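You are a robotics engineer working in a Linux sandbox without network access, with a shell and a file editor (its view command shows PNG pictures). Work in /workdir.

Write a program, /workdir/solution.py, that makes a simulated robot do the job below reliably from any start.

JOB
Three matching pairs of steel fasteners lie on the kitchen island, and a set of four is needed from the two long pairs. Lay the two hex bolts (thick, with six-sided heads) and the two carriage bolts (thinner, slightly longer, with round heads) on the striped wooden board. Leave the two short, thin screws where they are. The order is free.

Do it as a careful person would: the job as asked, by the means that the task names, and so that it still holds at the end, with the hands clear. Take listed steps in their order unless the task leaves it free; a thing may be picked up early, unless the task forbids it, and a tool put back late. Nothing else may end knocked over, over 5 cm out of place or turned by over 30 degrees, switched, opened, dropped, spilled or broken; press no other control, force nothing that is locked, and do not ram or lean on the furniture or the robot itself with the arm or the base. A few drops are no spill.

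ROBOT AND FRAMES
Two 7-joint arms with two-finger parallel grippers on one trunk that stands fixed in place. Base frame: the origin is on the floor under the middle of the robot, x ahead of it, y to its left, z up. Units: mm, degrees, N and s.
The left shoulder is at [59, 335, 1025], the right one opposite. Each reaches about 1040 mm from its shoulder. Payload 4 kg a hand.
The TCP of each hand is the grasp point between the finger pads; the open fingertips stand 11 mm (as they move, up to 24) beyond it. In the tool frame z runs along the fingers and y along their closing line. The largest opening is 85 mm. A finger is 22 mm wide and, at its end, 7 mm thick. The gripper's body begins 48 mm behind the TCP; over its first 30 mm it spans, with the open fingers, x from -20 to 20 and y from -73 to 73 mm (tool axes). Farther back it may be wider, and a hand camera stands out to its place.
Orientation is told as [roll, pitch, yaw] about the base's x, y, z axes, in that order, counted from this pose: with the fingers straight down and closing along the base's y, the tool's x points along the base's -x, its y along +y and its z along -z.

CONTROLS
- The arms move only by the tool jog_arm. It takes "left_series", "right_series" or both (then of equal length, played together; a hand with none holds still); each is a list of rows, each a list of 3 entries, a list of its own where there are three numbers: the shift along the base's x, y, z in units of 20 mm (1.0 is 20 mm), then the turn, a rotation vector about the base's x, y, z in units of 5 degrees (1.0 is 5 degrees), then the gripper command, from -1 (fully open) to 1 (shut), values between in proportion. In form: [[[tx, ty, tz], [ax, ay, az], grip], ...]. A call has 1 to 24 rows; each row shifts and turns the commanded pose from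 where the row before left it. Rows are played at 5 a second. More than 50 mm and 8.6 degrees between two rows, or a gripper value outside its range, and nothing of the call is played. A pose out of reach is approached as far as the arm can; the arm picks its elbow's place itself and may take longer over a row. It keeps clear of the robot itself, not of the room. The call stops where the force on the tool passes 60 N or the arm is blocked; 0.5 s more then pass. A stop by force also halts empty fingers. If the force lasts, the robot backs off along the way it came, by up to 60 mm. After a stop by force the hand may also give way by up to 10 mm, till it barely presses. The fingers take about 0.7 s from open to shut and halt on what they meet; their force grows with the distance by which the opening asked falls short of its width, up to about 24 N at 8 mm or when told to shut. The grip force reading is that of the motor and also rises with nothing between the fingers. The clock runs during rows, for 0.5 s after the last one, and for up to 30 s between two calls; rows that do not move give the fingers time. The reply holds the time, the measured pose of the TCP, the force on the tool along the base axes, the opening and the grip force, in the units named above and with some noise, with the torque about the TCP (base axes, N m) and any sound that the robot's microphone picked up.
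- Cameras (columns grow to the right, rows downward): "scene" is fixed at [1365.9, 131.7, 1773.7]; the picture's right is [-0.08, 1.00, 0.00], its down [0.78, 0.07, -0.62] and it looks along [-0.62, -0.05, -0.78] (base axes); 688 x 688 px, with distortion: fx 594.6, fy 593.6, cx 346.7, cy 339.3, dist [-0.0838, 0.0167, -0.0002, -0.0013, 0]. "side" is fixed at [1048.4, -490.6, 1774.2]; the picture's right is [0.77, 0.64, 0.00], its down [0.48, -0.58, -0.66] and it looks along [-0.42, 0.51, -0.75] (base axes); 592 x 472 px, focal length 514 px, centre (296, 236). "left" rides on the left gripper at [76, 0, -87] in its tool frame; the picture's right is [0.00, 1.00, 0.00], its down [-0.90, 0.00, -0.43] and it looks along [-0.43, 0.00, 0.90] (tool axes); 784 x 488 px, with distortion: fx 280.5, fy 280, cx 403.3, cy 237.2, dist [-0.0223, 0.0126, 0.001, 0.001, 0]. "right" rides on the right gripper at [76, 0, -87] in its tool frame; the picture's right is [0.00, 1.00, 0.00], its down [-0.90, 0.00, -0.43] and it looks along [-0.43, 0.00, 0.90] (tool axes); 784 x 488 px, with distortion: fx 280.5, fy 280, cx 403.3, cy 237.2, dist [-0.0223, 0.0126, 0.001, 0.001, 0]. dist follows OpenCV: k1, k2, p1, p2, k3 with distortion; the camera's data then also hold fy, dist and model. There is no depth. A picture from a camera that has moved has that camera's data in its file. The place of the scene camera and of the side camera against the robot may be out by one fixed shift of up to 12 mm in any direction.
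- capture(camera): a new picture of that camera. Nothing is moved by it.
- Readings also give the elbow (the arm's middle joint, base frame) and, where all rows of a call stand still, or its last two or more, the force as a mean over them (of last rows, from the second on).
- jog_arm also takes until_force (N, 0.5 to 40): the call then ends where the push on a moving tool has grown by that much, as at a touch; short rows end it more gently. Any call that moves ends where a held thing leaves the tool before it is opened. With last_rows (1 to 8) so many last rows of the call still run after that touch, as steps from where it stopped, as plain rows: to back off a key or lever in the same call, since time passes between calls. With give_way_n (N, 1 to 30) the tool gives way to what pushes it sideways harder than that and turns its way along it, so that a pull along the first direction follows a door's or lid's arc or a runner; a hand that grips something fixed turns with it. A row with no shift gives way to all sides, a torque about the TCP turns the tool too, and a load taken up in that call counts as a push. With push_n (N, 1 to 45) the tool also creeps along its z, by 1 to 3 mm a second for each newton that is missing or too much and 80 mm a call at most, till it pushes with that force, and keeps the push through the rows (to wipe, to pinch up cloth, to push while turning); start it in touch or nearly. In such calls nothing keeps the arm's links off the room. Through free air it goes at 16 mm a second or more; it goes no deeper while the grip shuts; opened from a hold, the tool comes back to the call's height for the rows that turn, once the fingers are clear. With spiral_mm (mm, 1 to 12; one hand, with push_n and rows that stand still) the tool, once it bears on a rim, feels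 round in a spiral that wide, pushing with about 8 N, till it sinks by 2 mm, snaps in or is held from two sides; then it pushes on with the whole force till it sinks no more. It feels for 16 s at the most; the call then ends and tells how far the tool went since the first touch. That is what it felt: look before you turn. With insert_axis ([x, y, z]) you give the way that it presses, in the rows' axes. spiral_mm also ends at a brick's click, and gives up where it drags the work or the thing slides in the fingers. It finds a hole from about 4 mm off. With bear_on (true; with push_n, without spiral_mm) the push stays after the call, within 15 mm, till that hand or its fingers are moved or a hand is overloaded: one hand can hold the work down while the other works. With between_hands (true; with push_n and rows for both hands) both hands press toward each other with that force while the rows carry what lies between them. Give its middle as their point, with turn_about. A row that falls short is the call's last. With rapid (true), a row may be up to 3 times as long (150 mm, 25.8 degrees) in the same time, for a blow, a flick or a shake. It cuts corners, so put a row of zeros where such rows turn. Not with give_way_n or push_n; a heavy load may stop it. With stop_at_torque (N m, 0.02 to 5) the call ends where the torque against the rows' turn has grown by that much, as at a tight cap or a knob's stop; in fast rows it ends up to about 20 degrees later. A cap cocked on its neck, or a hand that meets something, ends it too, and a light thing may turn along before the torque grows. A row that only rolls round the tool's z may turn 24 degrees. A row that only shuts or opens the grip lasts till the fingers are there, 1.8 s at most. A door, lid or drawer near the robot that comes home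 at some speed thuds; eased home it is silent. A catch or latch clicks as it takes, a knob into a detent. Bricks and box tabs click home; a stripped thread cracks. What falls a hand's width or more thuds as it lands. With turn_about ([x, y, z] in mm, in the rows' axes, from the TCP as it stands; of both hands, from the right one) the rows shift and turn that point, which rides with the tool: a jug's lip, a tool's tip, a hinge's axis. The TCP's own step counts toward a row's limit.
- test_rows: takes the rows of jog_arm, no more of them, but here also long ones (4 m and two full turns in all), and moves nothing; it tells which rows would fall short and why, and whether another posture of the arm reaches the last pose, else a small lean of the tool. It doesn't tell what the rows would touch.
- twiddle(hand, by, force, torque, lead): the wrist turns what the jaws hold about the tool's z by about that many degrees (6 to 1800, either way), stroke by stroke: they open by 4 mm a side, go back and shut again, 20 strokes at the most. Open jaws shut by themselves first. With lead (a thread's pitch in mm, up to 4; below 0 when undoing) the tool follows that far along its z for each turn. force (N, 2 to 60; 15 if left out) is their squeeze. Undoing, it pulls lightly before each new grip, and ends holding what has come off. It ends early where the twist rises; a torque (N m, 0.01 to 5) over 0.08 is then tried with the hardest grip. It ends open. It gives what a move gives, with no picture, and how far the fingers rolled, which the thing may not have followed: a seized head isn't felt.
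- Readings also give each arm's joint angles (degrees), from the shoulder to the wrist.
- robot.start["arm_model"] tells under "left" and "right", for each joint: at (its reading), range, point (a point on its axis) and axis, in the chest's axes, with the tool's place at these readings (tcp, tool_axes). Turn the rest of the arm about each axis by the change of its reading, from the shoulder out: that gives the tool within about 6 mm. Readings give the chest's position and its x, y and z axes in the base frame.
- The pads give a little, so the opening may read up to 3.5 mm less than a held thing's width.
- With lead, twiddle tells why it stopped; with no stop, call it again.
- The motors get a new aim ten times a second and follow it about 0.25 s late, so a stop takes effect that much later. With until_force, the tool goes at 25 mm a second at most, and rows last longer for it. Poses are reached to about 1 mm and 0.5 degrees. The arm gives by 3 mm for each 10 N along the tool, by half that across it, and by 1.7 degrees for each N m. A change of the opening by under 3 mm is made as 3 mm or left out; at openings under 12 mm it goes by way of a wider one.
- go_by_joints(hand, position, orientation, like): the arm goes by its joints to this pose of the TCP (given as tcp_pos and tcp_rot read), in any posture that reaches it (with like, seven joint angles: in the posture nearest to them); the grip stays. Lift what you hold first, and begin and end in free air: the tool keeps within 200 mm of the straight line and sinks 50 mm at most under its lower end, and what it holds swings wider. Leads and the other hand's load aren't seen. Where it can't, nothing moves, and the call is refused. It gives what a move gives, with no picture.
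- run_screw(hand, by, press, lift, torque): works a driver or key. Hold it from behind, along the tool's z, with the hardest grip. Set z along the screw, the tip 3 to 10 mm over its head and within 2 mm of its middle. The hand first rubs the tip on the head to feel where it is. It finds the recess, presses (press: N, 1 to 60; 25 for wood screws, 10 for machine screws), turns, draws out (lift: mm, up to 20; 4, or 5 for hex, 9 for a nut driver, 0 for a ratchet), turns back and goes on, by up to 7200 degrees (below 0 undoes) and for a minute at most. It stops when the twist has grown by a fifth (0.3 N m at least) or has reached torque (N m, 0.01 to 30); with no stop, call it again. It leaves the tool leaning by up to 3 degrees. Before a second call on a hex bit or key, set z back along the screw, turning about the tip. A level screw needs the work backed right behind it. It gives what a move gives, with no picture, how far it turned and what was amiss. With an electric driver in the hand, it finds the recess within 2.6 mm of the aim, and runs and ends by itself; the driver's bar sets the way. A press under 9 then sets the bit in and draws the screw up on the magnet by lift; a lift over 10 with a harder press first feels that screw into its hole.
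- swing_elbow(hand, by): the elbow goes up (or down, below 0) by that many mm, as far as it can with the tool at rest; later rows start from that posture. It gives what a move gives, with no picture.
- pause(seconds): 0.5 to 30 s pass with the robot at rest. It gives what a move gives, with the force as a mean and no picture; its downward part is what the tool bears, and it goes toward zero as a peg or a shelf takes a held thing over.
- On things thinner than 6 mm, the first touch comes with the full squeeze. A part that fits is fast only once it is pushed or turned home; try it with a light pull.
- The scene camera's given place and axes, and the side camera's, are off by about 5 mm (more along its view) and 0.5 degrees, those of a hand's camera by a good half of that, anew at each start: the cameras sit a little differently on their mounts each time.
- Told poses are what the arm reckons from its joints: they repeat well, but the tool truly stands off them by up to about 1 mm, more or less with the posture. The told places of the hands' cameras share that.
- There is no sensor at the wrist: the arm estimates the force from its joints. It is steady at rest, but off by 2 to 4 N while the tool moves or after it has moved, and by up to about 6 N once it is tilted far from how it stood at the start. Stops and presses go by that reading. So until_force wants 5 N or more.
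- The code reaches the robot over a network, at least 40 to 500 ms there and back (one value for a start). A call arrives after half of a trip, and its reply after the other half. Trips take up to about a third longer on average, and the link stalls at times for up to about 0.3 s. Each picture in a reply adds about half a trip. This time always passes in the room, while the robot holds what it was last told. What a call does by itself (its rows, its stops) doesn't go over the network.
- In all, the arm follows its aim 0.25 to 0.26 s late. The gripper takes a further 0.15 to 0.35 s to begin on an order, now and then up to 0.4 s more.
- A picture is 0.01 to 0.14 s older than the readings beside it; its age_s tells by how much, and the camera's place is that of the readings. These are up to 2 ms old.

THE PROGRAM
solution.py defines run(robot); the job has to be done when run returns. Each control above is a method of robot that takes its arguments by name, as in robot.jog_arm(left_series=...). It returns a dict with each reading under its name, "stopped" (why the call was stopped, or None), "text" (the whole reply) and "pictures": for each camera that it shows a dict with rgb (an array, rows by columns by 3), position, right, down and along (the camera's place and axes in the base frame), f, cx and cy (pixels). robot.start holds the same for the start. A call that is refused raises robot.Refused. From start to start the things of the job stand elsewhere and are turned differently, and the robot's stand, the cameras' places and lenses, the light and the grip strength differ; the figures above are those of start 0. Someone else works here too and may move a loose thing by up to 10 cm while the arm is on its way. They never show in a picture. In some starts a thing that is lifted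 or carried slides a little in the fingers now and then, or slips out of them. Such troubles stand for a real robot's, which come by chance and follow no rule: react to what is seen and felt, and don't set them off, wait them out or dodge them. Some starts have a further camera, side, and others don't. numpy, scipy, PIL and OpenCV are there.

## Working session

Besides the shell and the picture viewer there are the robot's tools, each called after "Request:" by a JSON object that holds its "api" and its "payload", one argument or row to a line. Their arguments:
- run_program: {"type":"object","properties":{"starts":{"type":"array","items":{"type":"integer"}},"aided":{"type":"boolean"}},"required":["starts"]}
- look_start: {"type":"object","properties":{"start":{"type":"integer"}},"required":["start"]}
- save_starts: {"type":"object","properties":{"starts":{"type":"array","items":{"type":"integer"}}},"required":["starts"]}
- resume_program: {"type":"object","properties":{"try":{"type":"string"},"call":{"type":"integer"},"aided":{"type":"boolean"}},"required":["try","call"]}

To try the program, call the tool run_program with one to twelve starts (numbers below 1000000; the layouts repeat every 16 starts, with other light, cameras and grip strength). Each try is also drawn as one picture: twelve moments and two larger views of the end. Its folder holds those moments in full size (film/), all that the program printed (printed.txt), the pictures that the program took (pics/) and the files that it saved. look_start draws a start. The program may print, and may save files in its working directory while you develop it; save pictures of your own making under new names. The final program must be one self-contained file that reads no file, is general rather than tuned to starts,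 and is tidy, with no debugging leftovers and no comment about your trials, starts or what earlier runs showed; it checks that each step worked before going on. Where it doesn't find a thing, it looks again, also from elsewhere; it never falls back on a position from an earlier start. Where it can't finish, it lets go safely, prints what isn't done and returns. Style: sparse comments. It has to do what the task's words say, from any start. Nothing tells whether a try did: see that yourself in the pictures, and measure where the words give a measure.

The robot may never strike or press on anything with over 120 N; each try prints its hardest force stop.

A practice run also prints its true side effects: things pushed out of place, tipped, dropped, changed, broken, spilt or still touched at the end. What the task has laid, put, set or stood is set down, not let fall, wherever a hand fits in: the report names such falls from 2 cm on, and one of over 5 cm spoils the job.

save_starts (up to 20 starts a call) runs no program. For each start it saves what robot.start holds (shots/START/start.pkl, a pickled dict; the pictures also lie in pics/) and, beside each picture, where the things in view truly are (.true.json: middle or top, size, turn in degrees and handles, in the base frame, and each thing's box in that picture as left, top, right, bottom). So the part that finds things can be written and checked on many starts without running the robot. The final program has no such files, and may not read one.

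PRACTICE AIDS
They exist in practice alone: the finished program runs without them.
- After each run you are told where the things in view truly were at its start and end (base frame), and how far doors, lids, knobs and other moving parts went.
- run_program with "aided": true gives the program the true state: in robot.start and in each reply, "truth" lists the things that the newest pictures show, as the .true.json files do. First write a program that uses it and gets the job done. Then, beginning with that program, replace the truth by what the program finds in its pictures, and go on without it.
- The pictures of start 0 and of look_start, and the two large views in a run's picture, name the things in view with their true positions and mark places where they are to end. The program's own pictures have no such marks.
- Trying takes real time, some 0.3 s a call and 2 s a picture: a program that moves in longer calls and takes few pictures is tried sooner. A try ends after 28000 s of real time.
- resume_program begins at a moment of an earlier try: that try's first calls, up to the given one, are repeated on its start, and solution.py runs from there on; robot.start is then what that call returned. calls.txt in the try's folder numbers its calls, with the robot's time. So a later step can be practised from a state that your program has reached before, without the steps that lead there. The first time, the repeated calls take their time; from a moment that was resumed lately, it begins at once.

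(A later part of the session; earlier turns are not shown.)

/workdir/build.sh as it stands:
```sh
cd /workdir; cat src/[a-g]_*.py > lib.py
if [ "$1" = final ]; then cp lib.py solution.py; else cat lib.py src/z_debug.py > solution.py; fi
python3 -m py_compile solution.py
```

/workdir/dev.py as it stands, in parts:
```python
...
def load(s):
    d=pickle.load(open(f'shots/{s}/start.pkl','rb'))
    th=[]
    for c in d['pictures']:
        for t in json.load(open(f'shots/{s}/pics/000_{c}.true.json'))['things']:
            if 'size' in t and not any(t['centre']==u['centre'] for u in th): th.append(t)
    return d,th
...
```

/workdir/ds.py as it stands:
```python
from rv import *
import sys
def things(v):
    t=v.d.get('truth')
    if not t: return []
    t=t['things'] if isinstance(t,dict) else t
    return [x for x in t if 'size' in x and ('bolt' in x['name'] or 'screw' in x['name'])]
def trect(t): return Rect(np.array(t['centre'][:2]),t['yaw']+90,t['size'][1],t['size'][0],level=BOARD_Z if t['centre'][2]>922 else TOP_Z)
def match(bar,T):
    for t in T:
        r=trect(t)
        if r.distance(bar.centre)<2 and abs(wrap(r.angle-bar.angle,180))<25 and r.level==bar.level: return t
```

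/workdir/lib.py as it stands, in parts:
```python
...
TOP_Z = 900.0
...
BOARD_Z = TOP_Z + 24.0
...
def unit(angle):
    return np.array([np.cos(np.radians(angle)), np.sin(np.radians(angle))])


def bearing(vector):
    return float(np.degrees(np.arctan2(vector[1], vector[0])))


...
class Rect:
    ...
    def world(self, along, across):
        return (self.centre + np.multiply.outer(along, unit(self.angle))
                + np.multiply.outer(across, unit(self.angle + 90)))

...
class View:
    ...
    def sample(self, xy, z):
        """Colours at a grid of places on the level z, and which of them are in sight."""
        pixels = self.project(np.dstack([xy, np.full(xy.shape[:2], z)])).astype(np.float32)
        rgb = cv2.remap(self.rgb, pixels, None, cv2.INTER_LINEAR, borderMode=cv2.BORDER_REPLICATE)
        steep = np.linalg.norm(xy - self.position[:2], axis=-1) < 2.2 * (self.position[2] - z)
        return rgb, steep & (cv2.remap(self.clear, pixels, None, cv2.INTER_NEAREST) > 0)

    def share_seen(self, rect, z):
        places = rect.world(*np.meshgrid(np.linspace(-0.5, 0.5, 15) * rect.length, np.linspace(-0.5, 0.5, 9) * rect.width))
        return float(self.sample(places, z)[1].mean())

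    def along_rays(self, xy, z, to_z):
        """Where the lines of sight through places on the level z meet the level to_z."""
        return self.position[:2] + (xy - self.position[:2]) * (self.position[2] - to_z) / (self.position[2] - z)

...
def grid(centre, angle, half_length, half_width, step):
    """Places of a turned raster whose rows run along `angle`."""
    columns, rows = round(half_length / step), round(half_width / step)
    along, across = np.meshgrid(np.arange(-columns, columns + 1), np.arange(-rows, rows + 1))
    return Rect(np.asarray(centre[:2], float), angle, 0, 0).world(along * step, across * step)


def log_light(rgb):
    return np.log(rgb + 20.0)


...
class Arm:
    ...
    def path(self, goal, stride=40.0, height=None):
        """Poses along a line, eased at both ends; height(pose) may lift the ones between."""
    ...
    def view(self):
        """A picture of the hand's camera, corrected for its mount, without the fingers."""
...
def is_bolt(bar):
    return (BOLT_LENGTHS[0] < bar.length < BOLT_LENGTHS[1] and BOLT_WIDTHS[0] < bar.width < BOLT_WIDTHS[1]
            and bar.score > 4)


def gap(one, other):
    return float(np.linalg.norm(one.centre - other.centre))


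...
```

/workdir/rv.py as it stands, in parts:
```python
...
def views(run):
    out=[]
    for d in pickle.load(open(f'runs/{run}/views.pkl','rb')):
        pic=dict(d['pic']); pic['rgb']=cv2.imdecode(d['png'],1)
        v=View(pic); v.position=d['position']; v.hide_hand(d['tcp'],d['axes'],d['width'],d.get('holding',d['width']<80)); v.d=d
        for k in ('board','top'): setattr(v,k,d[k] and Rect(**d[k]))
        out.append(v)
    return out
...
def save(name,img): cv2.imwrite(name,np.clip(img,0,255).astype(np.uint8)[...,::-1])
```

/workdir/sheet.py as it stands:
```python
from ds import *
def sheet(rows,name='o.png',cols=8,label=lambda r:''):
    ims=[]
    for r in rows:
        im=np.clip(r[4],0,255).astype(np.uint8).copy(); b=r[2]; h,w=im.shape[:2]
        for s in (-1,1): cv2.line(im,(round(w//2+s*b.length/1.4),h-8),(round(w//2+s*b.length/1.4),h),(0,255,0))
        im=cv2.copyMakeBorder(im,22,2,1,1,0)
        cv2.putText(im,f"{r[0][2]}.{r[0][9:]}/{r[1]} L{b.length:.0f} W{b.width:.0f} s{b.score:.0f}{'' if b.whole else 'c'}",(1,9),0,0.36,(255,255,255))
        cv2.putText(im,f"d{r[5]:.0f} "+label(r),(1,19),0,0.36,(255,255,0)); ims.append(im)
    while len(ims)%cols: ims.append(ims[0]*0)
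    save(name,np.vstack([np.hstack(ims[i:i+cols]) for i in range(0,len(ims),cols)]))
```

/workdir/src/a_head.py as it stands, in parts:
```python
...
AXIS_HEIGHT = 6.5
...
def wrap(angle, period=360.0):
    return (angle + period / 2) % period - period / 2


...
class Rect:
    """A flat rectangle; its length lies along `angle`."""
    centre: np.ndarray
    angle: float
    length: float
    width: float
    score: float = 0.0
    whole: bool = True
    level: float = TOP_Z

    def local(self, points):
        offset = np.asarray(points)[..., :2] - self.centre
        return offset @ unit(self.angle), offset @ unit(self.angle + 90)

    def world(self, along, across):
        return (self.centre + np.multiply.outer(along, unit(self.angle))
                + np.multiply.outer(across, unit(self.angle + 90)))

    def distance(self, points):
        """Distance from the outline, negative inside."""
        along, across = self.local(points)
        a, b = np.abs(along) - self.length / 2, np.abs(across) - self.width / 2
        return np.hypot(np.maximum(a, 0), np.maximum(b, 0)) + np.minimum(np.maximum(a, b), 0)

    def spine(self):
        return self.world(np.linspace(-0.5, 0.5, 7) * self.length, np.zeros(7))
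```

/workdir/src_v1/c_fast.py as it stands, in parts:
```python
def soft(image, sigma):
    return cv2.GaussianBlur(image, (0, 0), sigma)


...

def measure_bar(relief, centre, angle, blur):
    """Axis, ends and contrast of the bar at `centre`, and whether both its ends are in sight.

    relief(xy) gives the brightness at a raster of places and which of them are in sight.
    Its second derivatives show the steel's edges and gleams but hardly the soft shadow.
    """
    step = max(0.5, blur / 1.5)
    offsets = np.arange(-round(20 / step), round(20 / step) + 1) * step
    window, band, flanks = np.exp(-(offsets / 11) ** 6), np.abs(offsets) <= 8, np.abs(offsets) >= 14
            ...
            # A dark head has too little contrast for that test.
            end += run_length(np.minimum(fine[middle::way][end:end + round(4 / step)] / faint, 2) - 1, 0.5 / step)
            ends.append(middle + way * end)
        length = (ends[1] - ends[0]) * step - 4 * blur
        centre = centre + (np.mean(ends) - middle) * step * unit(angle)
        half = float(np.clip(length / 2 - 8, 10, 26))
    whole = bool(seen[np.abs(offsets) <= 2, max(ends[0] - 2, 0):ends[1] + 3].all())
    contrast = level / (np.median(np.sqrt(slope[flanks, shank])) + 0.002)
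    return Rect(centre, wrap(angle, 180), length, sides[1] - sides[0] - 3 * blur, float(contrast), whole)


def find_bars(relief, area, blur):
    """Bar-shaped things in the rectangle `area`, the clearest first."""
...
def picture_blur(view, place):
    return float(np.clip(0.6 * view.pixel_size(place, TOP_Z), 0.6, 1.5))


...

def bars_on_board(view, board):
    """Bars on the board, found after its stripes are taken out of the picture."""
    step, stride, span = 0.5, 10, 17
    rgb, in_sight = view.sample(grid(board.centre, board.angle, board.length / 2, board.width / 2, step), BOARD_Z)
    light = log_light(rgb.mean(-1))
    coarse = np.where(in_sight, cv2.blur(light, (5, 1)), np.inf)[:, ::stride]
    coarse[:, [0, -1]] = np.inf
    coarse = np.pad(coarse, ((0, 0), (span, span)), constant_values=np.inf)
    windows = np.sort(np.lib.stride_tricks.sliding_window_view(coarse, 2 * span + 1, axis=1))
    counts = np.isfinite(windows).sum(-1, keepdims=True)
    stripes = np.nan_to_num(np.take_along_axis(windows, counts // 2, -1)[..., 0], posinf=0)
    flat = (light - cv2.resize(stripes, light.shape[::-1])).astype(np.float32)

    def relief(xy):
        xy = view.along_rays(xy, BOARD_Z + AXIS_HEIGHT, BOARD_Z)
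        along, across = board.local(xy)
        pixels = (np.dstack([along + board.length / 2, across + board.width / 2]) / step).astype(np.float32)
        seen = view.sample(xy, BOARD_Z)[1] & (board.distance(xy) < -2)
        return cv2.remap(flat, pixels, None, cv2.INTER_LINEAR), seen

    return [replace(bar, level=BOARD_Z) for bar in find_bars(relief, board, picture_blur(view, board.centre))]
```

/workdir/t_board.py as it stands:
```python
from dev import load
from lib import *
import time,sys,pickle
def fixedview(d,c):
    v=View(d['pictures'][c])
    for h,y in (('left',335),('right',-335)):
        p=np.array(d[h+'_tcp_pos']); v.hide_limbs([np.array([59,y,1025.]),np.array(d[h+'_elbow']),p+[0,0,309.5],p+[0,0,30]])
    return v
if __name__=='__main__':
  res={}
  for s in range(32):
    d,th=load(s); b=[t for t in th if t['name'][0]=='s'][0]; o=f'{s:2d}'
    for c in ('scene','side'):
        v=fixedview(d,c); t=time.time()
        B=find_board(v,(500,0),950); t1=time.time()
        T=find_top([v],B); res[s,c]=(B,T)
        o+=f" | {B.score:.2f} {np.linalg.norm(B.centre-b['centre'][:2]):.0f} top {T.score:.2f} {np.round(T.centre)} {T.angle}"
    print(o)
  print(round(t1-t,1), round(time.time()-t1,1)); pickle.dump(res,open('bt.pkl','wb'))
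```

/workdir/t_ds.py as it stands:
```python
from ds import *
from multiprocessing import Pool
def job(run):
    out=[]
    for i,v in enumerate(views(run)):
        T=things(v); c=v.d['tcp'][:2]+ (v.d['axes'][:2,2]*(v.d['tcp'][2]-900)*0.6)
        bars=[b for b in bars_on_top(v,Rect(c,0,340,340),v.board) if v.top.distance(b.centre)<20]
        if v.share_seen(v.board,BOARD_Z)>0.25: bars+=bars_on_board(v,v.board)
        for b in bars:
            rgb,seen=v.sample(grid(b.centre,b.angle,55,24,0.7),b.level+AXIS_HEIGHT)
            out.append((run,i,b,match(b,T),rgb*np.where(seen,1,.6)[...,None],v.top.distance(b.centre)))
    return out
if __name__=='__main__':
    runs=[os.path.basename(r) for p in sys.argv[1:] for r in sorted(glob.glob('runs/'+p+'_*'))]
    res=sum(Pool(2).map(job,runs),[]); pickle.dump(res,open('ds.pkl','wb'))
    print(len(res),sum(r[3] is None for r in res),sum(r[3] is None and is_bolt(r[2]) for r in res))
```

View /workdir/o.png

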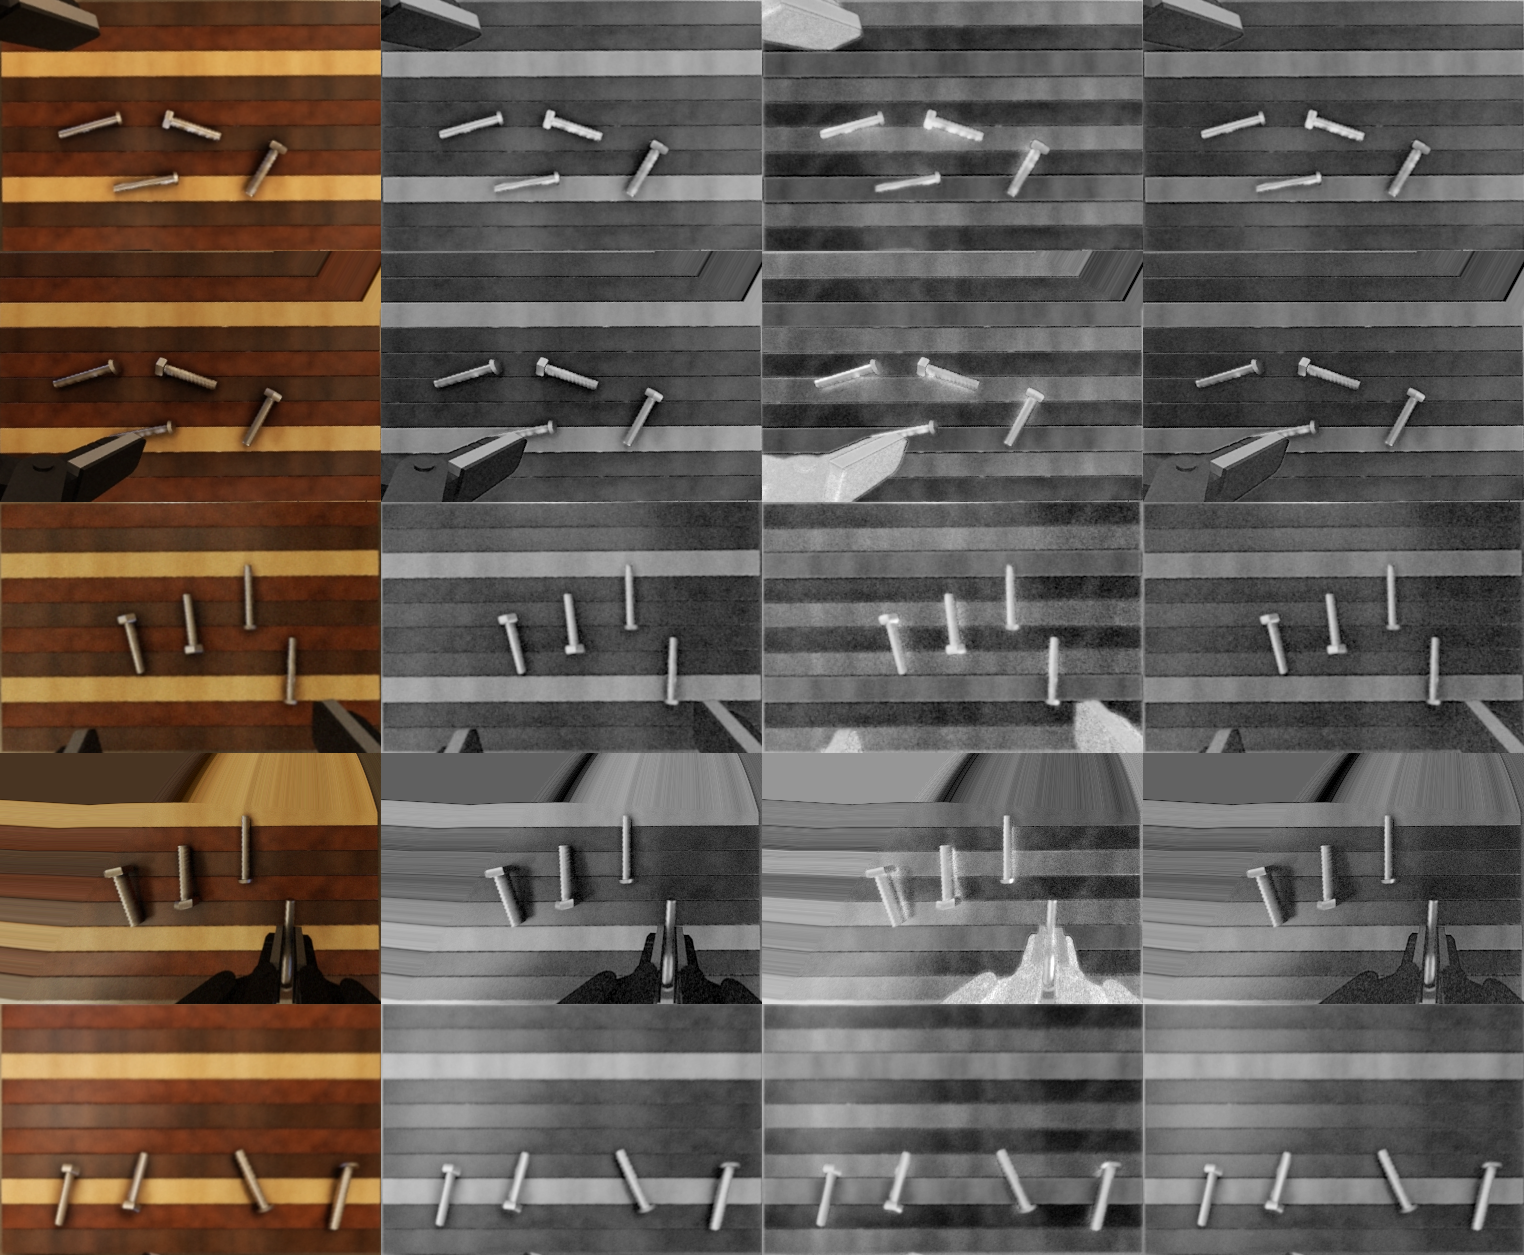

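```bash
cd /workdir && python3 - <<'E'
from sheet import *
res=pickle.load(open('ds.pkl','rb'))
def ridge(r):
    b=r[2]; im=r[4]; h,w=im.shape[:2]
    l=log_light(im.mean(-1)) if b.level==TOP_Z else log_light(im[...,2])-0.5*log_light(im[...,0])
    n=round(max(b.length/2-8,8)/.7)
    parts=[]
    for seg in np.array_split(l[:,w//2-n:w//2+n],3,axis=1):
        p=seg.mean(1); k=round(9/.7)
        parts.append(max(p[y]-max(p[y-k:y].min(),p[y:y+k+1].min()) for y in range(h//2-6,h//2+7)))
    return np.median(parts)
for lv in (TOP_Z,BOARD_Z):
    T=[r for r in res if r[3] is not None and r[2].level==lv]; F=[r for r in res if r[3] is None and r[2].level==lv]
    print(lv,'true',np.sort([ridge(r) for r in T if 'bolt' in r[3]['name']])[:25].round(2))
    print('screw',np.sort([ridge(r) for r in T if 'bolt' not in r[3]['name']])[:25].round(2))
    print('false',len(F),np.sort([ridge(r) for r in F])[::-1][:50].round(2))
F=sorted([r for r in res if r[3] is None],key=lambda r:-ridge(r))[:40]
T=sorted([r for r in res if r[3] is not None],key=lambda r:ridge(r))[:24]
sheet(F+T,label=lambda r:f'{ridge(r):.2f}')
E
```

```text
900.0 true [0.   0.   0.01 0.11 0.12 0.14 0.23 0.31 0.31 0.34 0.36 0.36 0.36 0.37
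 0.39 0.43 0.46 0.47 0.48 0.53 0.54 0.59 0.61 0.63 0.65]
screw [0.   0.   0.   0.   0.02 0.04 0.06 0.07 0.08 0.12 0.13 0.17 0.24 0.26
 0.27 0.3  0.3  0.31 0.36 0.41 0.43 0.44 0.44 0.47 0.52]
false 91 [0.71 0.65 0.52 0.4  0.37 0.36 0.33 0.27 0.27 0.27 0.26 0.26 0.25 0.22
 0.2  0.2  0.2  0.19 0.18 0.17 0.17 0.16 0.14 0.14 0.14 0.13 0.13 0.13
 0.12 0.12 0.12 0.1  0.08 0.08 0.08 0.07 0.06 0.05 0.05 0.04 0.04 0.04
 0.04 0.04 0.04 0.03 0.03 0.02 0.02 0.02]
924.0 true [0.   0.05 0.08 0.1  0.15 0.3  0.35 0.4  0.42 0.47 0.47 0.54 0.54 0.63
 0.65 0.65 0.65 0.69 0.71 0.71 0.71 0.71 0.72 0.72 0.72]
screw []
false 65 [0.55 0.43 0.29 0.25 0.24 0.23 0.18 0.17 0.17 0.13 0.13 0.12 0.12 0.12
 0.11 0.1  0.1  0.08 0.08 0.07 0.07 0.07 0.07 0.07 0.07 0.06 0.06 0.05
 0.05 0.05 0.05 0.05 0.04 0.04 0.04 0.04 0.04 0.04 0.04 0.04 0.03 0.03
 0.03 0.03 0.03 0.03 0.03 0.03 0.03 0.03]
```

View /workdir/o.png

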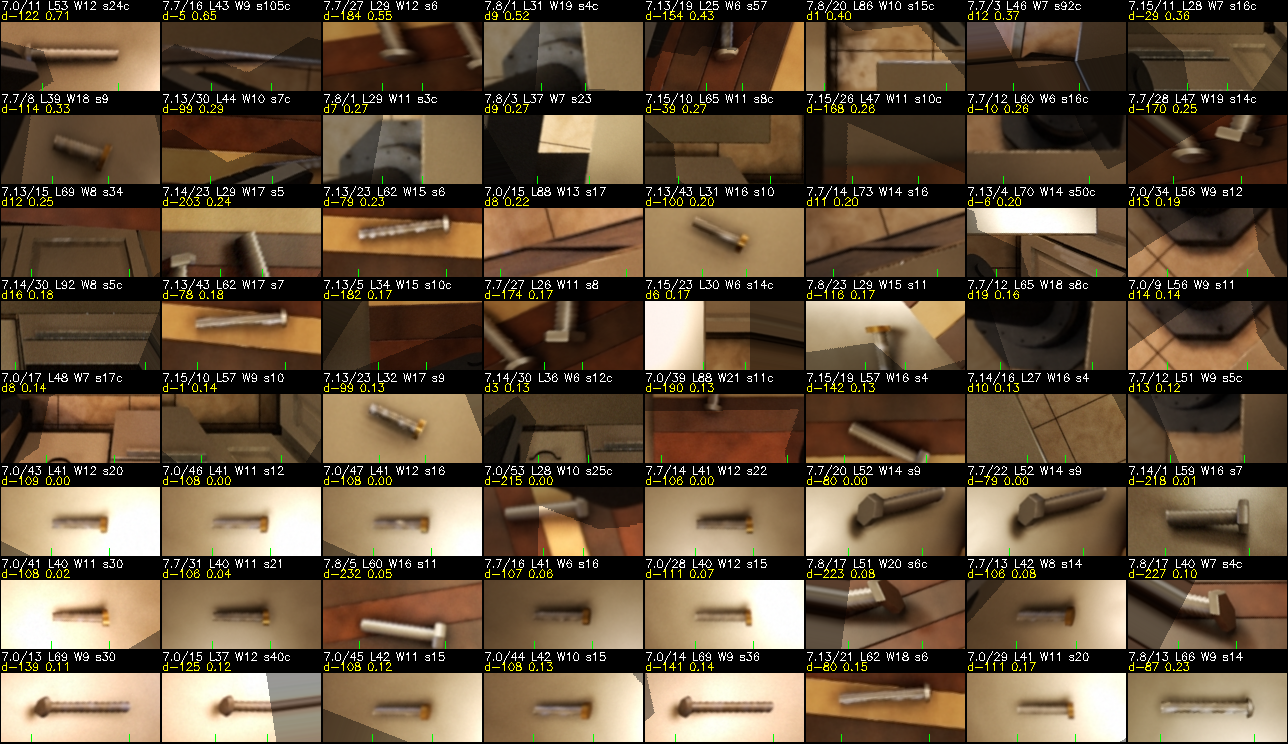

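```bash
cd /workdir && python3 - <<'E'
def sub(path, old, new):
    s=open(path).read(); assert s.count(old)==1,(path,old,s.count(old)); open(path,'w').write(s.replace(old,new))
sub('src/a_head.py','''    level: float = TOP_Z
''','''    level: float = TOP_Z
    boldness: float = 0.0
''')
C='src/c_fast.py'
sub(C,'''def measure_bar(relief''','''def boldness(relief, bar):
    """By how much the bar is brighter or darker than both its sides; a mere edge gives nothing."""
    light, seen = relief(grid(bar.centre, bar.angle, max(bar.length / 2 - 8, 8), 16, 0.5))
    light = np.ma.masked_array(light, ~seen)
    thirds = []
    for part in np.array_split(light, 3, axis=1):
        profile = part.mean(1)
        thirds.append(max(np.ma.filled(sign * profile[row] - np.ma.maximum((sign * profile[row - 22:row]).min(),
                                                                           (sign * profile[row:row + 23]).min()), 0)
                          for sign in (-1, 1) for row in range(24, 41)))
    return float(np.median(thirds))


def measure_bar(relief''')
sub(C,'''    return Rect(centre, wrap(angle, 180), length, sides[1] - sides[0] - 3 * blur, float(contrast), whole)
''','''    bar = Rect(centre, wrap(angle, 180), length, sides[1] - sides[0] - 3 * blur, float(contrast), whole)
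    return replace(bar, boldness=boldness(relief, bar))
''')
s=open(C).read(); a=s.index('def bars_on_board')
s=s[:a]+'''def bars_on_board(view, board):
    """Bars on the board: what is bluer than the wood and too short to be a stripe."""
    step = 0.5
    places = grid(board.centre, board.angle, board.length / 2, board.width / 2, step)
    rgb, seen = view.sample(places, BOARD_Z)
    seen &= board.distance(places) < -3
    light = log_light(soft(rgb, 1.2))
    steel = light[..., 2] - 0.5 * light[..., 0]
    along_stripe = np.ones((1, round(90 / step) | 1), np.uint8)
    wood = cv2.dilate(cv2.erode(np.where(seen, steel, 9), along_stripe) * seen, along_stripe)
    flat = np.clip(steel - wood - 0.06, 0, 0.4).astype(np.float32)

    def relief(xy):
        along, across = board.local(view.along_rays(xy, BOARD_Z + AXIS_HEIGHT, BOARD_Z))
        pixels = (np.dstack([along + board.length / 2, across + board.width / 2]) / step).astype(np.float32)
        return (cv2.remap(flat, pixels, None, cv2.INTER_LINEAR),
                cv2.remap(seen.astype(np.uint8), pixels, None, cv2.INTER_NEAREST) > 0)

    return [replace(bar, level=BOARD_Z) for bar in find_bars(relief, board, picture_blur(view, board.centre))]


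'''
open(C,'w').write(s)
E
sh build.sh; cat > t_st.py <<'E'
from sheet import *
res=pickle.load(open('ds.pkl','rb'))
T=[r for r in res if r[3] is not None]
for k in ('hex','car','mac'):
  for lv in (TOP_Z,BOARD_Z):
    X=[r for r in T if r[3]['name'][:3]==k and r[2].whole and r[2].level==lv]
    if X: print(k,lv,len(X),'L',np.percentile([r[2].length for r in X],[0,5,50,95,100]).round(),'W',np.percentile([r[2].width for r in X],[0,5,50,95,100]).round(),'s',np.percentile([r[2].score for r in X],[0,5,50]).round(),'b',np.percentile([r[2].boldness for r in X],[0,5,50]).round(2),'err',np.percentile([gap(r[2],trect(r[3])) for r in X],[50,95,100]).round(1))
for lv in (TOP_Z,BOARD_Z):
    F=[r for r in res if r[3] is None and r[2].level==lv and (r[5]<-8 or lv==BOARD_Z)]
    print('false',len(F),np.sort([r[2].boldness for r in F])[::-1][:40].round(2))
E
time python3 t_ds.py 007; python3 t_st.py
```

```text
889 607 130
hex 900.0 43 L [52. 56. 61. 64. 67.] W [ 8. 10. 12. 18. 19.] s [ 7.  9. 14.] b [0.38 0.4  0.99] err [ 1.2  8.7 15.6]
hex 924.0 49 L [36. 39. 61. 67. 88.] W [ 5.  6. 11. 18. 21.] s [ 3.  4. 24.] b [0.04 0.15 0.4 ] err [ 4.  12.6 14.8]
car 900.0 53 L [64. 65. 66. 69. 72.] W [ 8.  8.  9. 10. 15.] s [10. 12. 17.] b [0.6  0.66 1.1 ] err [1.3 2.4 2.9]
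car 924.0 50 L [55. 64. 67. 71. 81.] W [ 5.  8. 10. 16. 19.] s [ 5.  5. 14.] b [0.17 0.27 0.4 ] err [ 1.4  7.1 10.3]
mac 900.0 46 L [37. 39. 41. 45. 47.] W [ 6.  7.  8. 12. 12.] s [10. 12. 21.] b [0.46 0.55 0.77] err [1.7 4.  7.3]
false 51 [1.08 0.86 0.58 0.58 0.51 0.47 0.41 0.38 0.31 0.3  0.29 0.26 0.24 0.21
 0.15 0.13 0.08 0.06 0.04 0.03 0.03 0.03 0.02 0.01 0.01 0.01 0.01 0.
 0.   0.   0.   0.   0.   0.   0.   0.   0.   0.   0.   0.  ]
false 516 [0.4  0.36 0.35 0.34 0.32 0.3  0.3  0.28 0.27 0.25 0.23 0.21 0.2  0.2
 0.2  0.19 0.18 0.18 0.18 0.17 0.17 0.17 0.17 0.16 0.16 0.16 0.15 0.15
 0.15 0.14 0.14 0.14 0.14 0.13 0.13 0.13 0.13 0.13 0.13 0.13]
real	2m25.850s
user	4m35.974s
sys	0m2.643s
```

```bash
cd /workdir && cat > t_ob.py <<'E'
from sheet import *
def flat_of(view,board):
    step = 1.0
    places = grid(board.centre, board.angle, board.length / 2, board.width / 2, step)
    rgb, seen = view.sample(places, BOARD_Z)
    seen &= board.distance(places) < -3
    light = log_light(soft(rgb, 0.8))
    steel = light[..., 2] - 0.5 * light[..., 0]
    k = np.ones((1, 91), np.uint8)
    wood = cv2.dilate(np.where(seen,cv2.erode(np.where(seen, steel, 9), k),0), k)
    return rgb,seen,(steel-wood)*seen
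if __name__=='__main__':
    ims=[]
    for run,idx in (('007_start13',(43,30,23)),('007_start14',(38,34,23)),('007_start0',(52,53,26)),('007_start7',(27,28,32)),('007_start8',(17,23,5))):
        V=views(run); row=[]
        for i in idx:
            rgb,seen,fl=flat_of(V[i],V[i].board)
            im=np.dstack([fl/0.8*255]*3); im[~seen]=(0,0,70)
            cs,_=cv2.findContours((fl>0.25).astype(np.uint8),cv2.RETR_LIST,cv2.CHAIN_APPROX_NONE); im=np.ascontiguousarray(im,np.float32); cv2.drawContours(im,cs,-1,(255,0,0),1)
            row.append(im)
        ims.append(np.hstack(row))
    save('o.png',np.vstack(ims))
E
python3 t_ob.py
```

```text
(no output)
```

View /workdir/o.png

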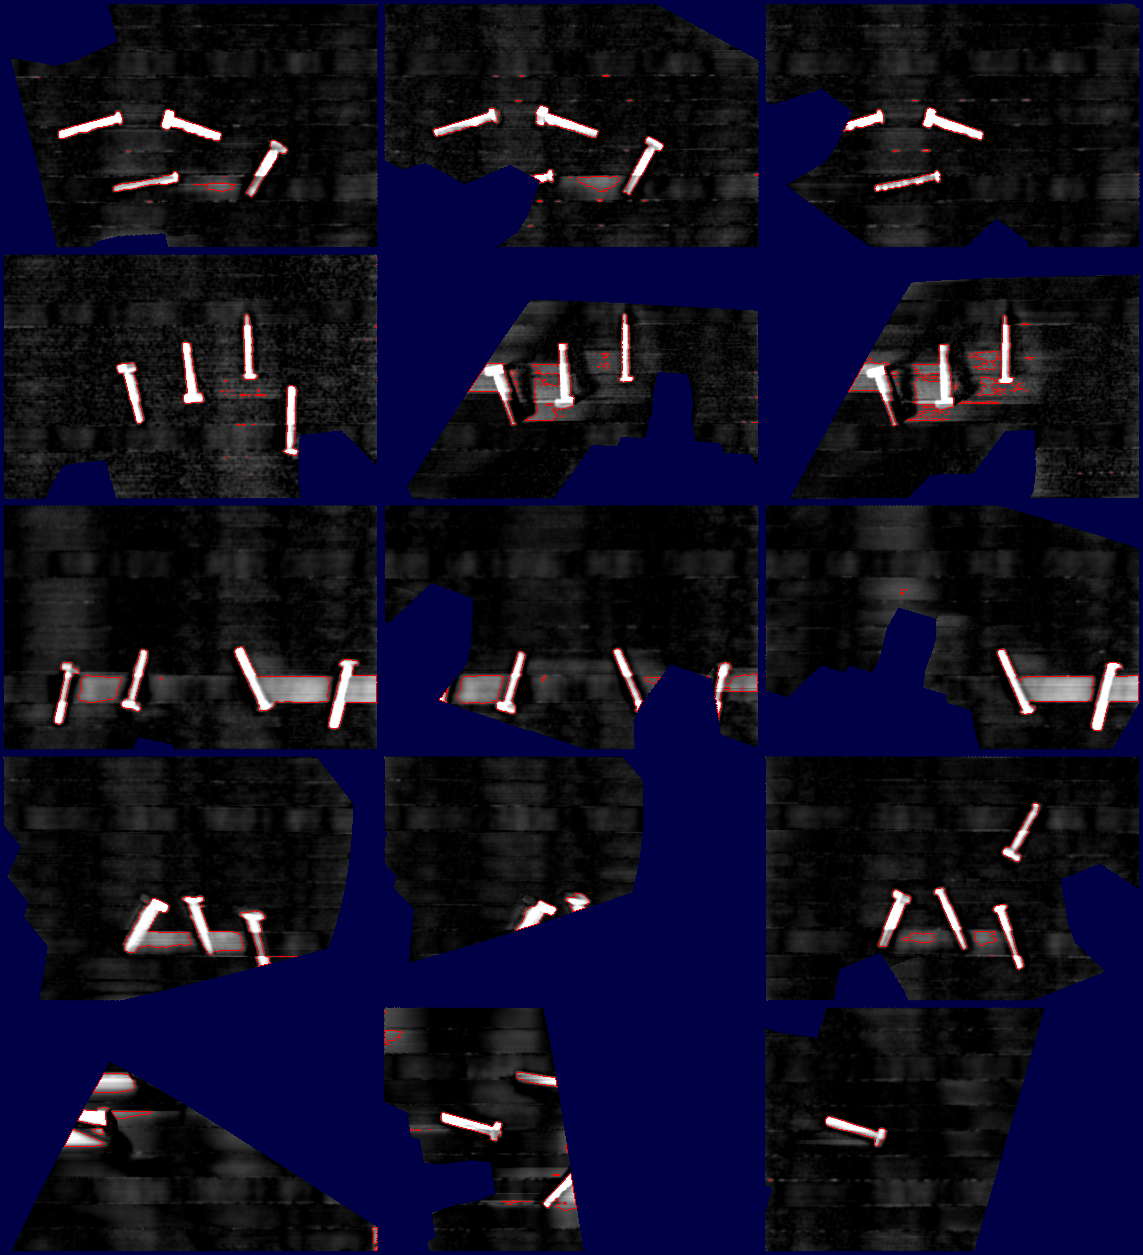

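```bash
cd /workdir && cat > t_ob.py <<'E'
from sheet import *
def flat_of(view,board,kr=0.75):
    places = grid(board.centre, board.angle, board.length / 2, board.width / 2, 1.0)
    rgb, seen = view.sample(places, BOARD_Z)
    seen &= board.distance(places) < -3
    light = log_light(soft(rgb, 0.8))
    steel = light[..., 2] - kr * light[..., 0]
    coarse = np.pad(np.where(seen, steel, np.inf)[:, ::5], ((0, 0), (20, 20)), constant_values=np.inf)
    windows = np.sort(np.lib.stride_tricks.sliding_window_view(coarse, 41, axis=1))
    counts = np.isfinite(windows).sum(-1, keepdims=True)
    wood = np.nan_to_num(np.take_along_axis(windows, counts * 2 // 5, -1)[..., 0], posinf=9)
    wood=np.repeat(wood,5,axis=1)[:,2:steel.shape[1]+2]
    return rgb,seen,(steel-wood)*seen
if __name__=='__main__':
    ims=[]
    for run,idx in (('007_start13',(43,30,23)),('007_start14',(38,34,23)),('007_start0',(52,53,26)),('007_start7',(27,28,32)),('007_start8',(17,23,5))):
        V=views(run); row=[]
        for i in idx:
            rgb,seen,fl=flat_of(V[i],V[i].board)
            im=np.dstack([fl/0.8*255]*3); im[~seen]=(0,0,70)
            cs,_=cv2.findContours((fl>0.25).astype(np.uint8),cv2.RETR_LIST,cv2.CHAIN_APPROX_NONE); im=np.ascontiguousarray(im,np.float32); cv2.drawContours(im,cs,-1,(255,0,0),1)
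            row.append(im)
        ims.append(np.hstack(row))
    save('o.png',np.vstack(ims))
E
python3 t_ob.py
```

```text
(no output)
```

View /workdir/o.png

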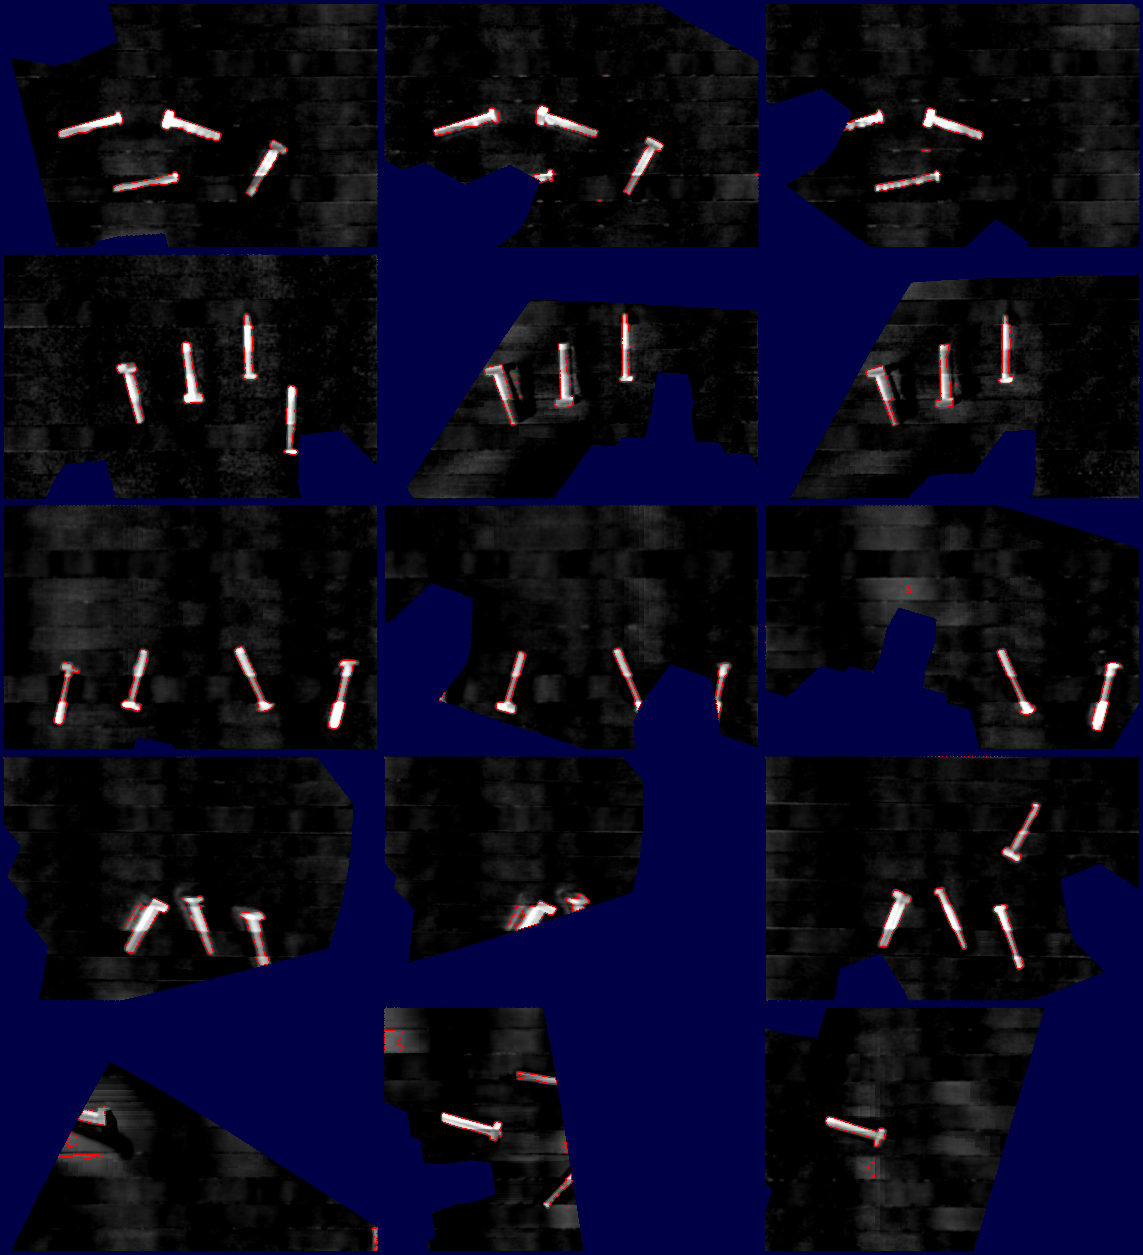

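```bash
cd /workdir && python3 - <<'E'
C='src/c_fast.py'
s=open(C).read(); a=s.index('def bars_on_board')
s=s[:a]+'''def fullest_strip(points):
    """The bar along the 9 mm strip that holds the most of these points, and the points left beside it."""
    def fullest(angle):
        across = points @ unit(angle + 90)
        counts = np.convolve(np.bincount(np.round(across - across.min()).astype(int)), np.ones(9))
        return counts.max(), angle, across - across.min() - np.argmax(counts) + 4

    _, angle, across = max((fullest(angle) for angle in range(0, 180, 3)), key=lambda strip: strip[0])
    own = points[np.abs(across) < 11]
    bar = Rect(own.mean(0), bearing(np.linalg.eigh(np.cov(own.T))[1][:, 1]), 0, 0)
    along = bar.local(own)[0]
    length = np.ptp(along) + 1
    centre = bar.world((along.min() + along.max()) / 2, 0.0)
    return Rect(centre, wrap(bar.angle, 180), length, len(own) / length), points[np.abs(across) >= 11]


def bars_on_board(view, board):
    """Bars on the board: narrow things that are bluer than the stripe they lie on."""
    places = grid(board.centre, board.angle, board.length / 2, board.width / 2, 1.0)
    rgb, seen = view.sample(places, BOARD_Z)
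    seen &= board.distance(places) < -3
    light = log_light(soft(rgb, 0.8))
    steel = light[..., 2] - 0.75 * light[..., 0]
    coarse = np.pad(np.where(seen, steel, np.inf)[:, ::5], ((0, 0), (20, 20)), constant_values=np.inf)
    windows = np.sort(np.lib.stride_tricks.sliding_window_view(coarse, 41, axis=1))
    ranks = np.isfinite(windows).sum(-1, keepdims=True) * 2 // 5
    wood = np.repeat(np.take_along_axis(windows, ranks, -1)[..., 0], 5, axis=1)[:, 2:steel.shape[1] + 2]
    steel = cv2.morphologyEx(np.maximum(steel - wood, 0) * seen, cv2.MORPH_TOPHAT, np.ones((21, 21), np.uint8))
    labels, count = ndimage.label(ndimage.binary_opening(steel > 0.2, np.ones((3, 3))), np.ones((3, 3)))
    rim = ndimage.binary_dilation(~seen, iterations=2)
    bars = []
    for label in range(1, count + 1):
        patch = labels == label
        points = places[patch]
        while len(points) > 170 and np.percentile(steel[patch], 80) > 0.3:
            bar, points = fullest_strip(points)
            bars.append(replace(bar, centre=view.along_rays(bar.centre, BOARD_Z, BOARD_Z + AXIS_HEIGHT), score=10.0,
                                whole=not rim[patch & (bar.distance(places) < 3)].any(), level=BOARD_Z))
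    return [bar for bar in bars if bar.length > 24]


'''
open(C,'w').write(s)
E
sh build.sh; cat > t_ob.py <<'E'
from sheet import *
import time
from multiprocessing import Pool
def job(run):
    out=[];miss=[]
    for i,v in enumerate(views(run)):
        if v.share_seen(v.board,BOARD_Z)<=0.25: continue
        T=things(v); bars=bars_on_board(v,v.board)
        for b in bars:
            rgb,seen=v.sample(grid(b.centre,b.angle,55,24,0.7),b.level+AXIS_HEIGHT)
            out.append((run,i,b,match(b,T),rgb*np.where(seen,1,.6)[...,None],0))
        for t in T:
            r=trect(t)
            if r.level==BOARD_Z and t['centre'][2]<936 and v.share_seen(replace(r,length=r.length+20,width=25),BOARD_Z)==1 and not any(match(b,[t]) and is_bolt(b) for b in bars):
                rgb,seen=v.sample(grid(r.centre,r.angle,55,24,0.7),r.level+AXIS_HEIGHT)
                miss.append((run,i,r,t,rgb,-1))
    return out,miss
runs=[os.path.basename(r) for p in sys.argv[1:] for r in sorted(glob.glob('runs/'+p+'_*'))]
R=Pool(2).map(job,runs); res=sum([r[0] for r in R],[]); miss=sum([r[1] for r in R],[])
T=[r for r in res if r[3] is not None]; F=[r for r in res if r[3] is None]
for k in ('hex','car'):
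    X=[r for r in T if r[3]['name'][:3]==k and r[2].whole]
    print(k,len(X),'L',np.percentile([r[2].length for r in X],[0,5,50,95,100]).round(),'W',np.percentile([r[2].width for r in X],[0,5,50,95,100]).round(),'err',np.percentile([gap(r[2],trect(r[3])) for r in X],[50,95,100]).round(1),'ang',np.percentile([abs(wrap(r[2].angle-trect(r[3]).angle,180)) for r in X],[50,95,100]).round(1))
print('false',len(F),sum(is_bolt(r[2]) for r in F),'missed',len(miss))
if F+miss: sheet((miss+F)[:64])
E
time python3 t_ob.py 007
```

```text
hex 60 L [34. 60. 63. 67. 70.] W [ 8.  8. 11. 12. 13.] err [ 1.7  5.3 11.8] ang [ 1.8  7.  10. ]
car 69 L [42. 65. 69. 73. 75.] W [ 5.  7.  8. 10. 11.] err [ 1.2  3.2 11.4] ang [1.2 3.3 5.5]
false 7 1 missed 3
real	0m2.623s
user	0m4.332s
sys	0m0.638s
```

View /workdir/o.png

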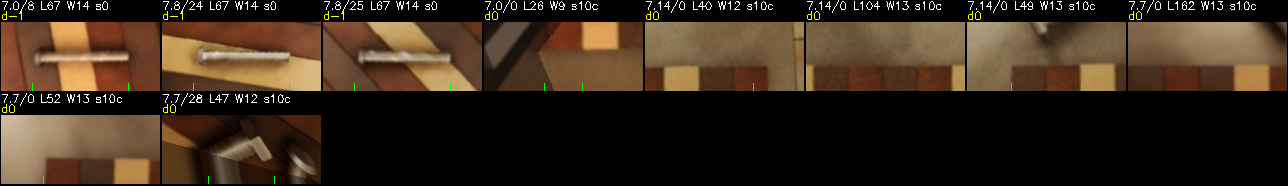

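```bash
cd /workdir && cp lib.py lib0.py; for kr in 0.75 0.85 0.95; do for th in 0.15 0.2; do sed -e "s/0.75 \* light\[..., 0\]/$kr * light[..., 0]/" -e "s/steel > 0.2,/steel > $th,/" lib0.py > lib.py; echo $kr $th; python3 t_ob.py 007; done; done; sh build.sh
```

```text
0.75 0.15
hex 60 L [32. 60. 63. 67. 71.] W [ 6.  9. 11. 13. 15.] err [ 1.6  5.7 11.4] ang [ 1.8  7.8 11.7]
car 69 L [54. 66. 69. 74. 75.] W [ 5.  7.  9. 11. 13.] err [1.2 3.1 6.2] ang [1.  3.2 6.2]
false 9 2 missed 1
0.75 0.2
hex 60 L [34. 60. 63. 67. 70.] W [ 8.  8. 11. 12. 13.] err [ 1.7  5.3 11.8] ang [ 1.8  7.  10. ]
car 69 L [42. 65. 69. 73. 75.] W [ 5.  7.  8. 10. 11.] err [ 1.2  3.2 11.4] ang [1.2 3.3 5.5]
false 7 1 missed 3
0.85 0.15
hex 59 L [33. 61. 64. 67. 71.] W [ 6.  9. 12. 13. 15.] err [ 1.3  5.6 11.8] ang [ 1.6  8.2 11.7]
car 69 L [55. 67. 69. 74. 76.] W [ 6.  7. 10. 12. 13.] err [1.3 2.8 5.5] ang [1.  4.  6.7]
false 9 1 missed 1
0.85 0.2
hex 59 L [34. 60. 63. 67. 70.] W [ 7.  8. 11. 13. 14.] err [ 1.5  5.1 11.8] ang [ 1.8  6.5 11.5]
car 69 L [43. 65. 69. 73. 75.] W [ 5.  7.  9. 11. 13.] err [ 1.2  3.1 11.8] ang [1.  3.3 6.5]
false 8 2 missed 3
0.95 0.15
hex 60 L [34. 43. 64. 68. 72.] W [ 5.  8. 12. 14. 15.] err [ 1.2 10.6 16.5] ang [ 1.6  8.3 12.7]
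car 69 L [64. 67. 70. 74. 77.] W [ 6.  8. 10. 13. 14.] err [1.4 3.1 3.6] ang [1.  4.2 5.8]
false 12 1 missed 1
0.95 0.2
hex 61 L [32. 47. 63. 66. 70.] W [ 5.  8. 11. 13. 14.] err [ 1.5  8.  12.8] ang [ 1.6  9.3 14.4]
car 69 L [43. 66. 69. 73. 75.] W [ 5.  7.  9. 12. 12.] err [ 1.4  2.9 11.8] ang [1.  3.8 5.6]
false 8 3 missed 4
```

```bash
cd /workdir && cat t_fix.py
```

```text
from t_board import *
np.set_printoptions(suppress=True,precision=1)
res=pickle.load(open('bt.pkl','rb')); rows=[]; tiles=[]
for s in range(32):
    d,th=load(s); _,th2=load((s+16)%32); th+= [t for t in th2 if not any(t['centre']==u['centre'] for u in th)]
    bt=[t for t in th if 'board' in t['name']][0]; fs=[t for t in th if 'board' not in t['name']]
    for c in ('scene','side'):
        v=fixedview(d,c); B,T=res[s,c]
        if T.score<0.2: continue
        off=B.centre-bt['centre'][:2]; t0=time.time()
        bars=bars_on_top(v,T,B,Rect(T.centre,T.angle,T.length+10,T.width+10)); o=''; got=set()
        for b in bars:
            k=int(np.argmin([np.linalg.norm(b.centre-off-t['centre'][:2]) for t in fs])); t=fs[k]
            if np.linalg.norm(b.centre-off-t['centre'][:2])<22: got.add(k); rows.append(('hcm'.index(t['name'][0]),b.length,b.width,b.score,abs(wrap(b.angle-t['yaw']-90,180)),np.linalg.norm(b.centre-t['centre'][:2])))
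            else:
                rows.append((3,b.length,b.width,b.score,0,0))
                if b.score>4 and b.length>45: o+=f' F{b.centre.round()} L{b.length:.0f} W{b.width:.0f} s{b.score:.1f} e{T.distance(b.centre):.0f} b{B.distance(b.centre):.0f};'
        for k,t in enumerate(fs):
            if k not in got and 'bolt' in t['name']:
                im,seen=v.sample(grid(t['centre'][:2]+off,t['yaw']+90,50,30,0.5),906.5)
                if seen.all(): o+=f" miss {t['name'][0]}{t['centre'][:2]}"; tiles.append(im.astype(np.uint8))
        if o: print(s,c,o)
R=np.array(rows); print(time.time()-t0)
for k in range(4):
    r=R[R[:,0]==k][:,1:]; print('hcm?'[k],len(r),*np.percentile(r,[0,5,50,95,100],axis=0))
tiles=(tiles+[tiles[0]*0]*16)[:16]
cv2.imwrite('m0.png',np.vstack([np.hstack(tiles[i:i+8]) for i in (0,8)])[:,:,::-1])
```

```bash
cd /workdir && sed -i -e "s/0.75 \* light\[..., 0\]/0.8 * light[..., 0]/" -e "s/steel > 0.2,/steel > 0.16,/" src/c_fast.py && sh build.sh && sed -i -e 's/b.length,b.width,b.score,abs(wrap(b.angle-t\[.yaw.\]-90,180))/b.length,b.width,b.score,b.boldness*100/' -e 's/rows.append((3,b.length,b.width,b.score,0,0))/rows.append((3,b.length,b.width,b.score,b.boldness*100,0))/' -e 's/if b.score>4 and b.length>45:/if b.score>4 and b.length>45 and b.boldness>0.1:/' -e 's/ e{T.distance/ bo{b.boldness:.2f} e{T.distance/' t_fix.py && python3 t_fix.py | cut -c1-250
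```

```text
2 side  F[787. 536.] L51 W13 s88.0 bo1.22 e-1 b248; F[911. 534.] L47 W12 s77.4 bo1.27 e-3 b256; F[ 953. -230.] L48 W5 s46.8 bo1.11 e1 b131;
9 scene  F[481. 473.] L47 W6 s24.2 bo0.13 e-7 b325;
11 scene  F[ 981. -135.] L70 W14 s21.1 bo0.26 e-1 b14;
13 scene  F[957.  44.] L50 W10 s9.1 bo0.46 e-99 b130;
16 side  F[631. -36.] L63 W6 s58.5 bo0.14 e0 b184; F[ 656. -621.] L55 W12 s31.6 bo0.74 e-18 b434; F[ 658. -321.] L57 W16 s13.7 bo1.12 e-26 b193; F[ 767. -264.] L68 W14 s11.2 bo0.91 e-135 b71; miss h[658.0, -320.0] miss h[773.0, -266.0] miss c[739.0, 
20 side  F[977. 390.] L63 W6 s37.1 bo0.95 e-5 b232;
22 side  F[ 979. -587.] L82 W6 s21.8 bo0.18 e0 b395; F[ 812. -626.] L62 W12 s4.5 bo0.17 e-12 b428; miss h[700.0, -511.0]
23 scene  F[ 740. -520.] L53 W13 s78.8 bo1.41 e-4 b374; F[ 976. -232.] L87 W13 s75.6 bo1.18 e-3 b99; F[938. 576.] L73 W11 s53.4 bo0.41 e-2 b336;
24 scene  F[ 820. -621.] L74 W12 s82.1 bo1.67 e-2 b445;
25 side  F[468. 222.] L47 W5 s72.5 bo0.28 e0 b184;
27 side  F[ 542. -568.] L84 W5 s21.3 bo0.47 e-3 b431;
30 side  F[500. 888.] L64 W15 s8.9 bo0.13 e-6 b43; miss c[26.0, 799.0] miss c[279.0, 1017.0]
0.9919936656951904
h 124 [24.2  5.5  2.9 21.9  0.5] [54.   8.8  5.4 38.7  1.6] [60.3 13.2  8.1 69.8  9.2] [ 72.   16.3  15.2 113.9  21.1] [ 86.8  17.5  30.6 137.3  29.6]
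c 122 [30.   5.5  3.3 23.7  1.8] [58.   7.5  5.  34.8  2.5] [65.  11.5  9.5 71.3  9.7] [ 72.5  16.5  15.4 111.3  22.7] [ 83.   19.5  18.9 131.   35.3]
m 118 [26.   5.5  2.9 12.8  0.7] [34.8  6.8  4.3 21.2  2.1] [40.9  9.6  8.5 47.   7.9] [49.3 13.5 20.4 87.7 19.7] [ 60.   14.5  51.9 126.1  24.6]
? 73 [24.6  5.   2.8  0.   0. ] [25.8  5.1  3.9  1.6  0. ] [47.3 11.5 19.5 17.7  0. ] [ 82.3  16.8  78.  127.9   0. ] [ 89.6  18.2  88.  166.6   0. ]
```

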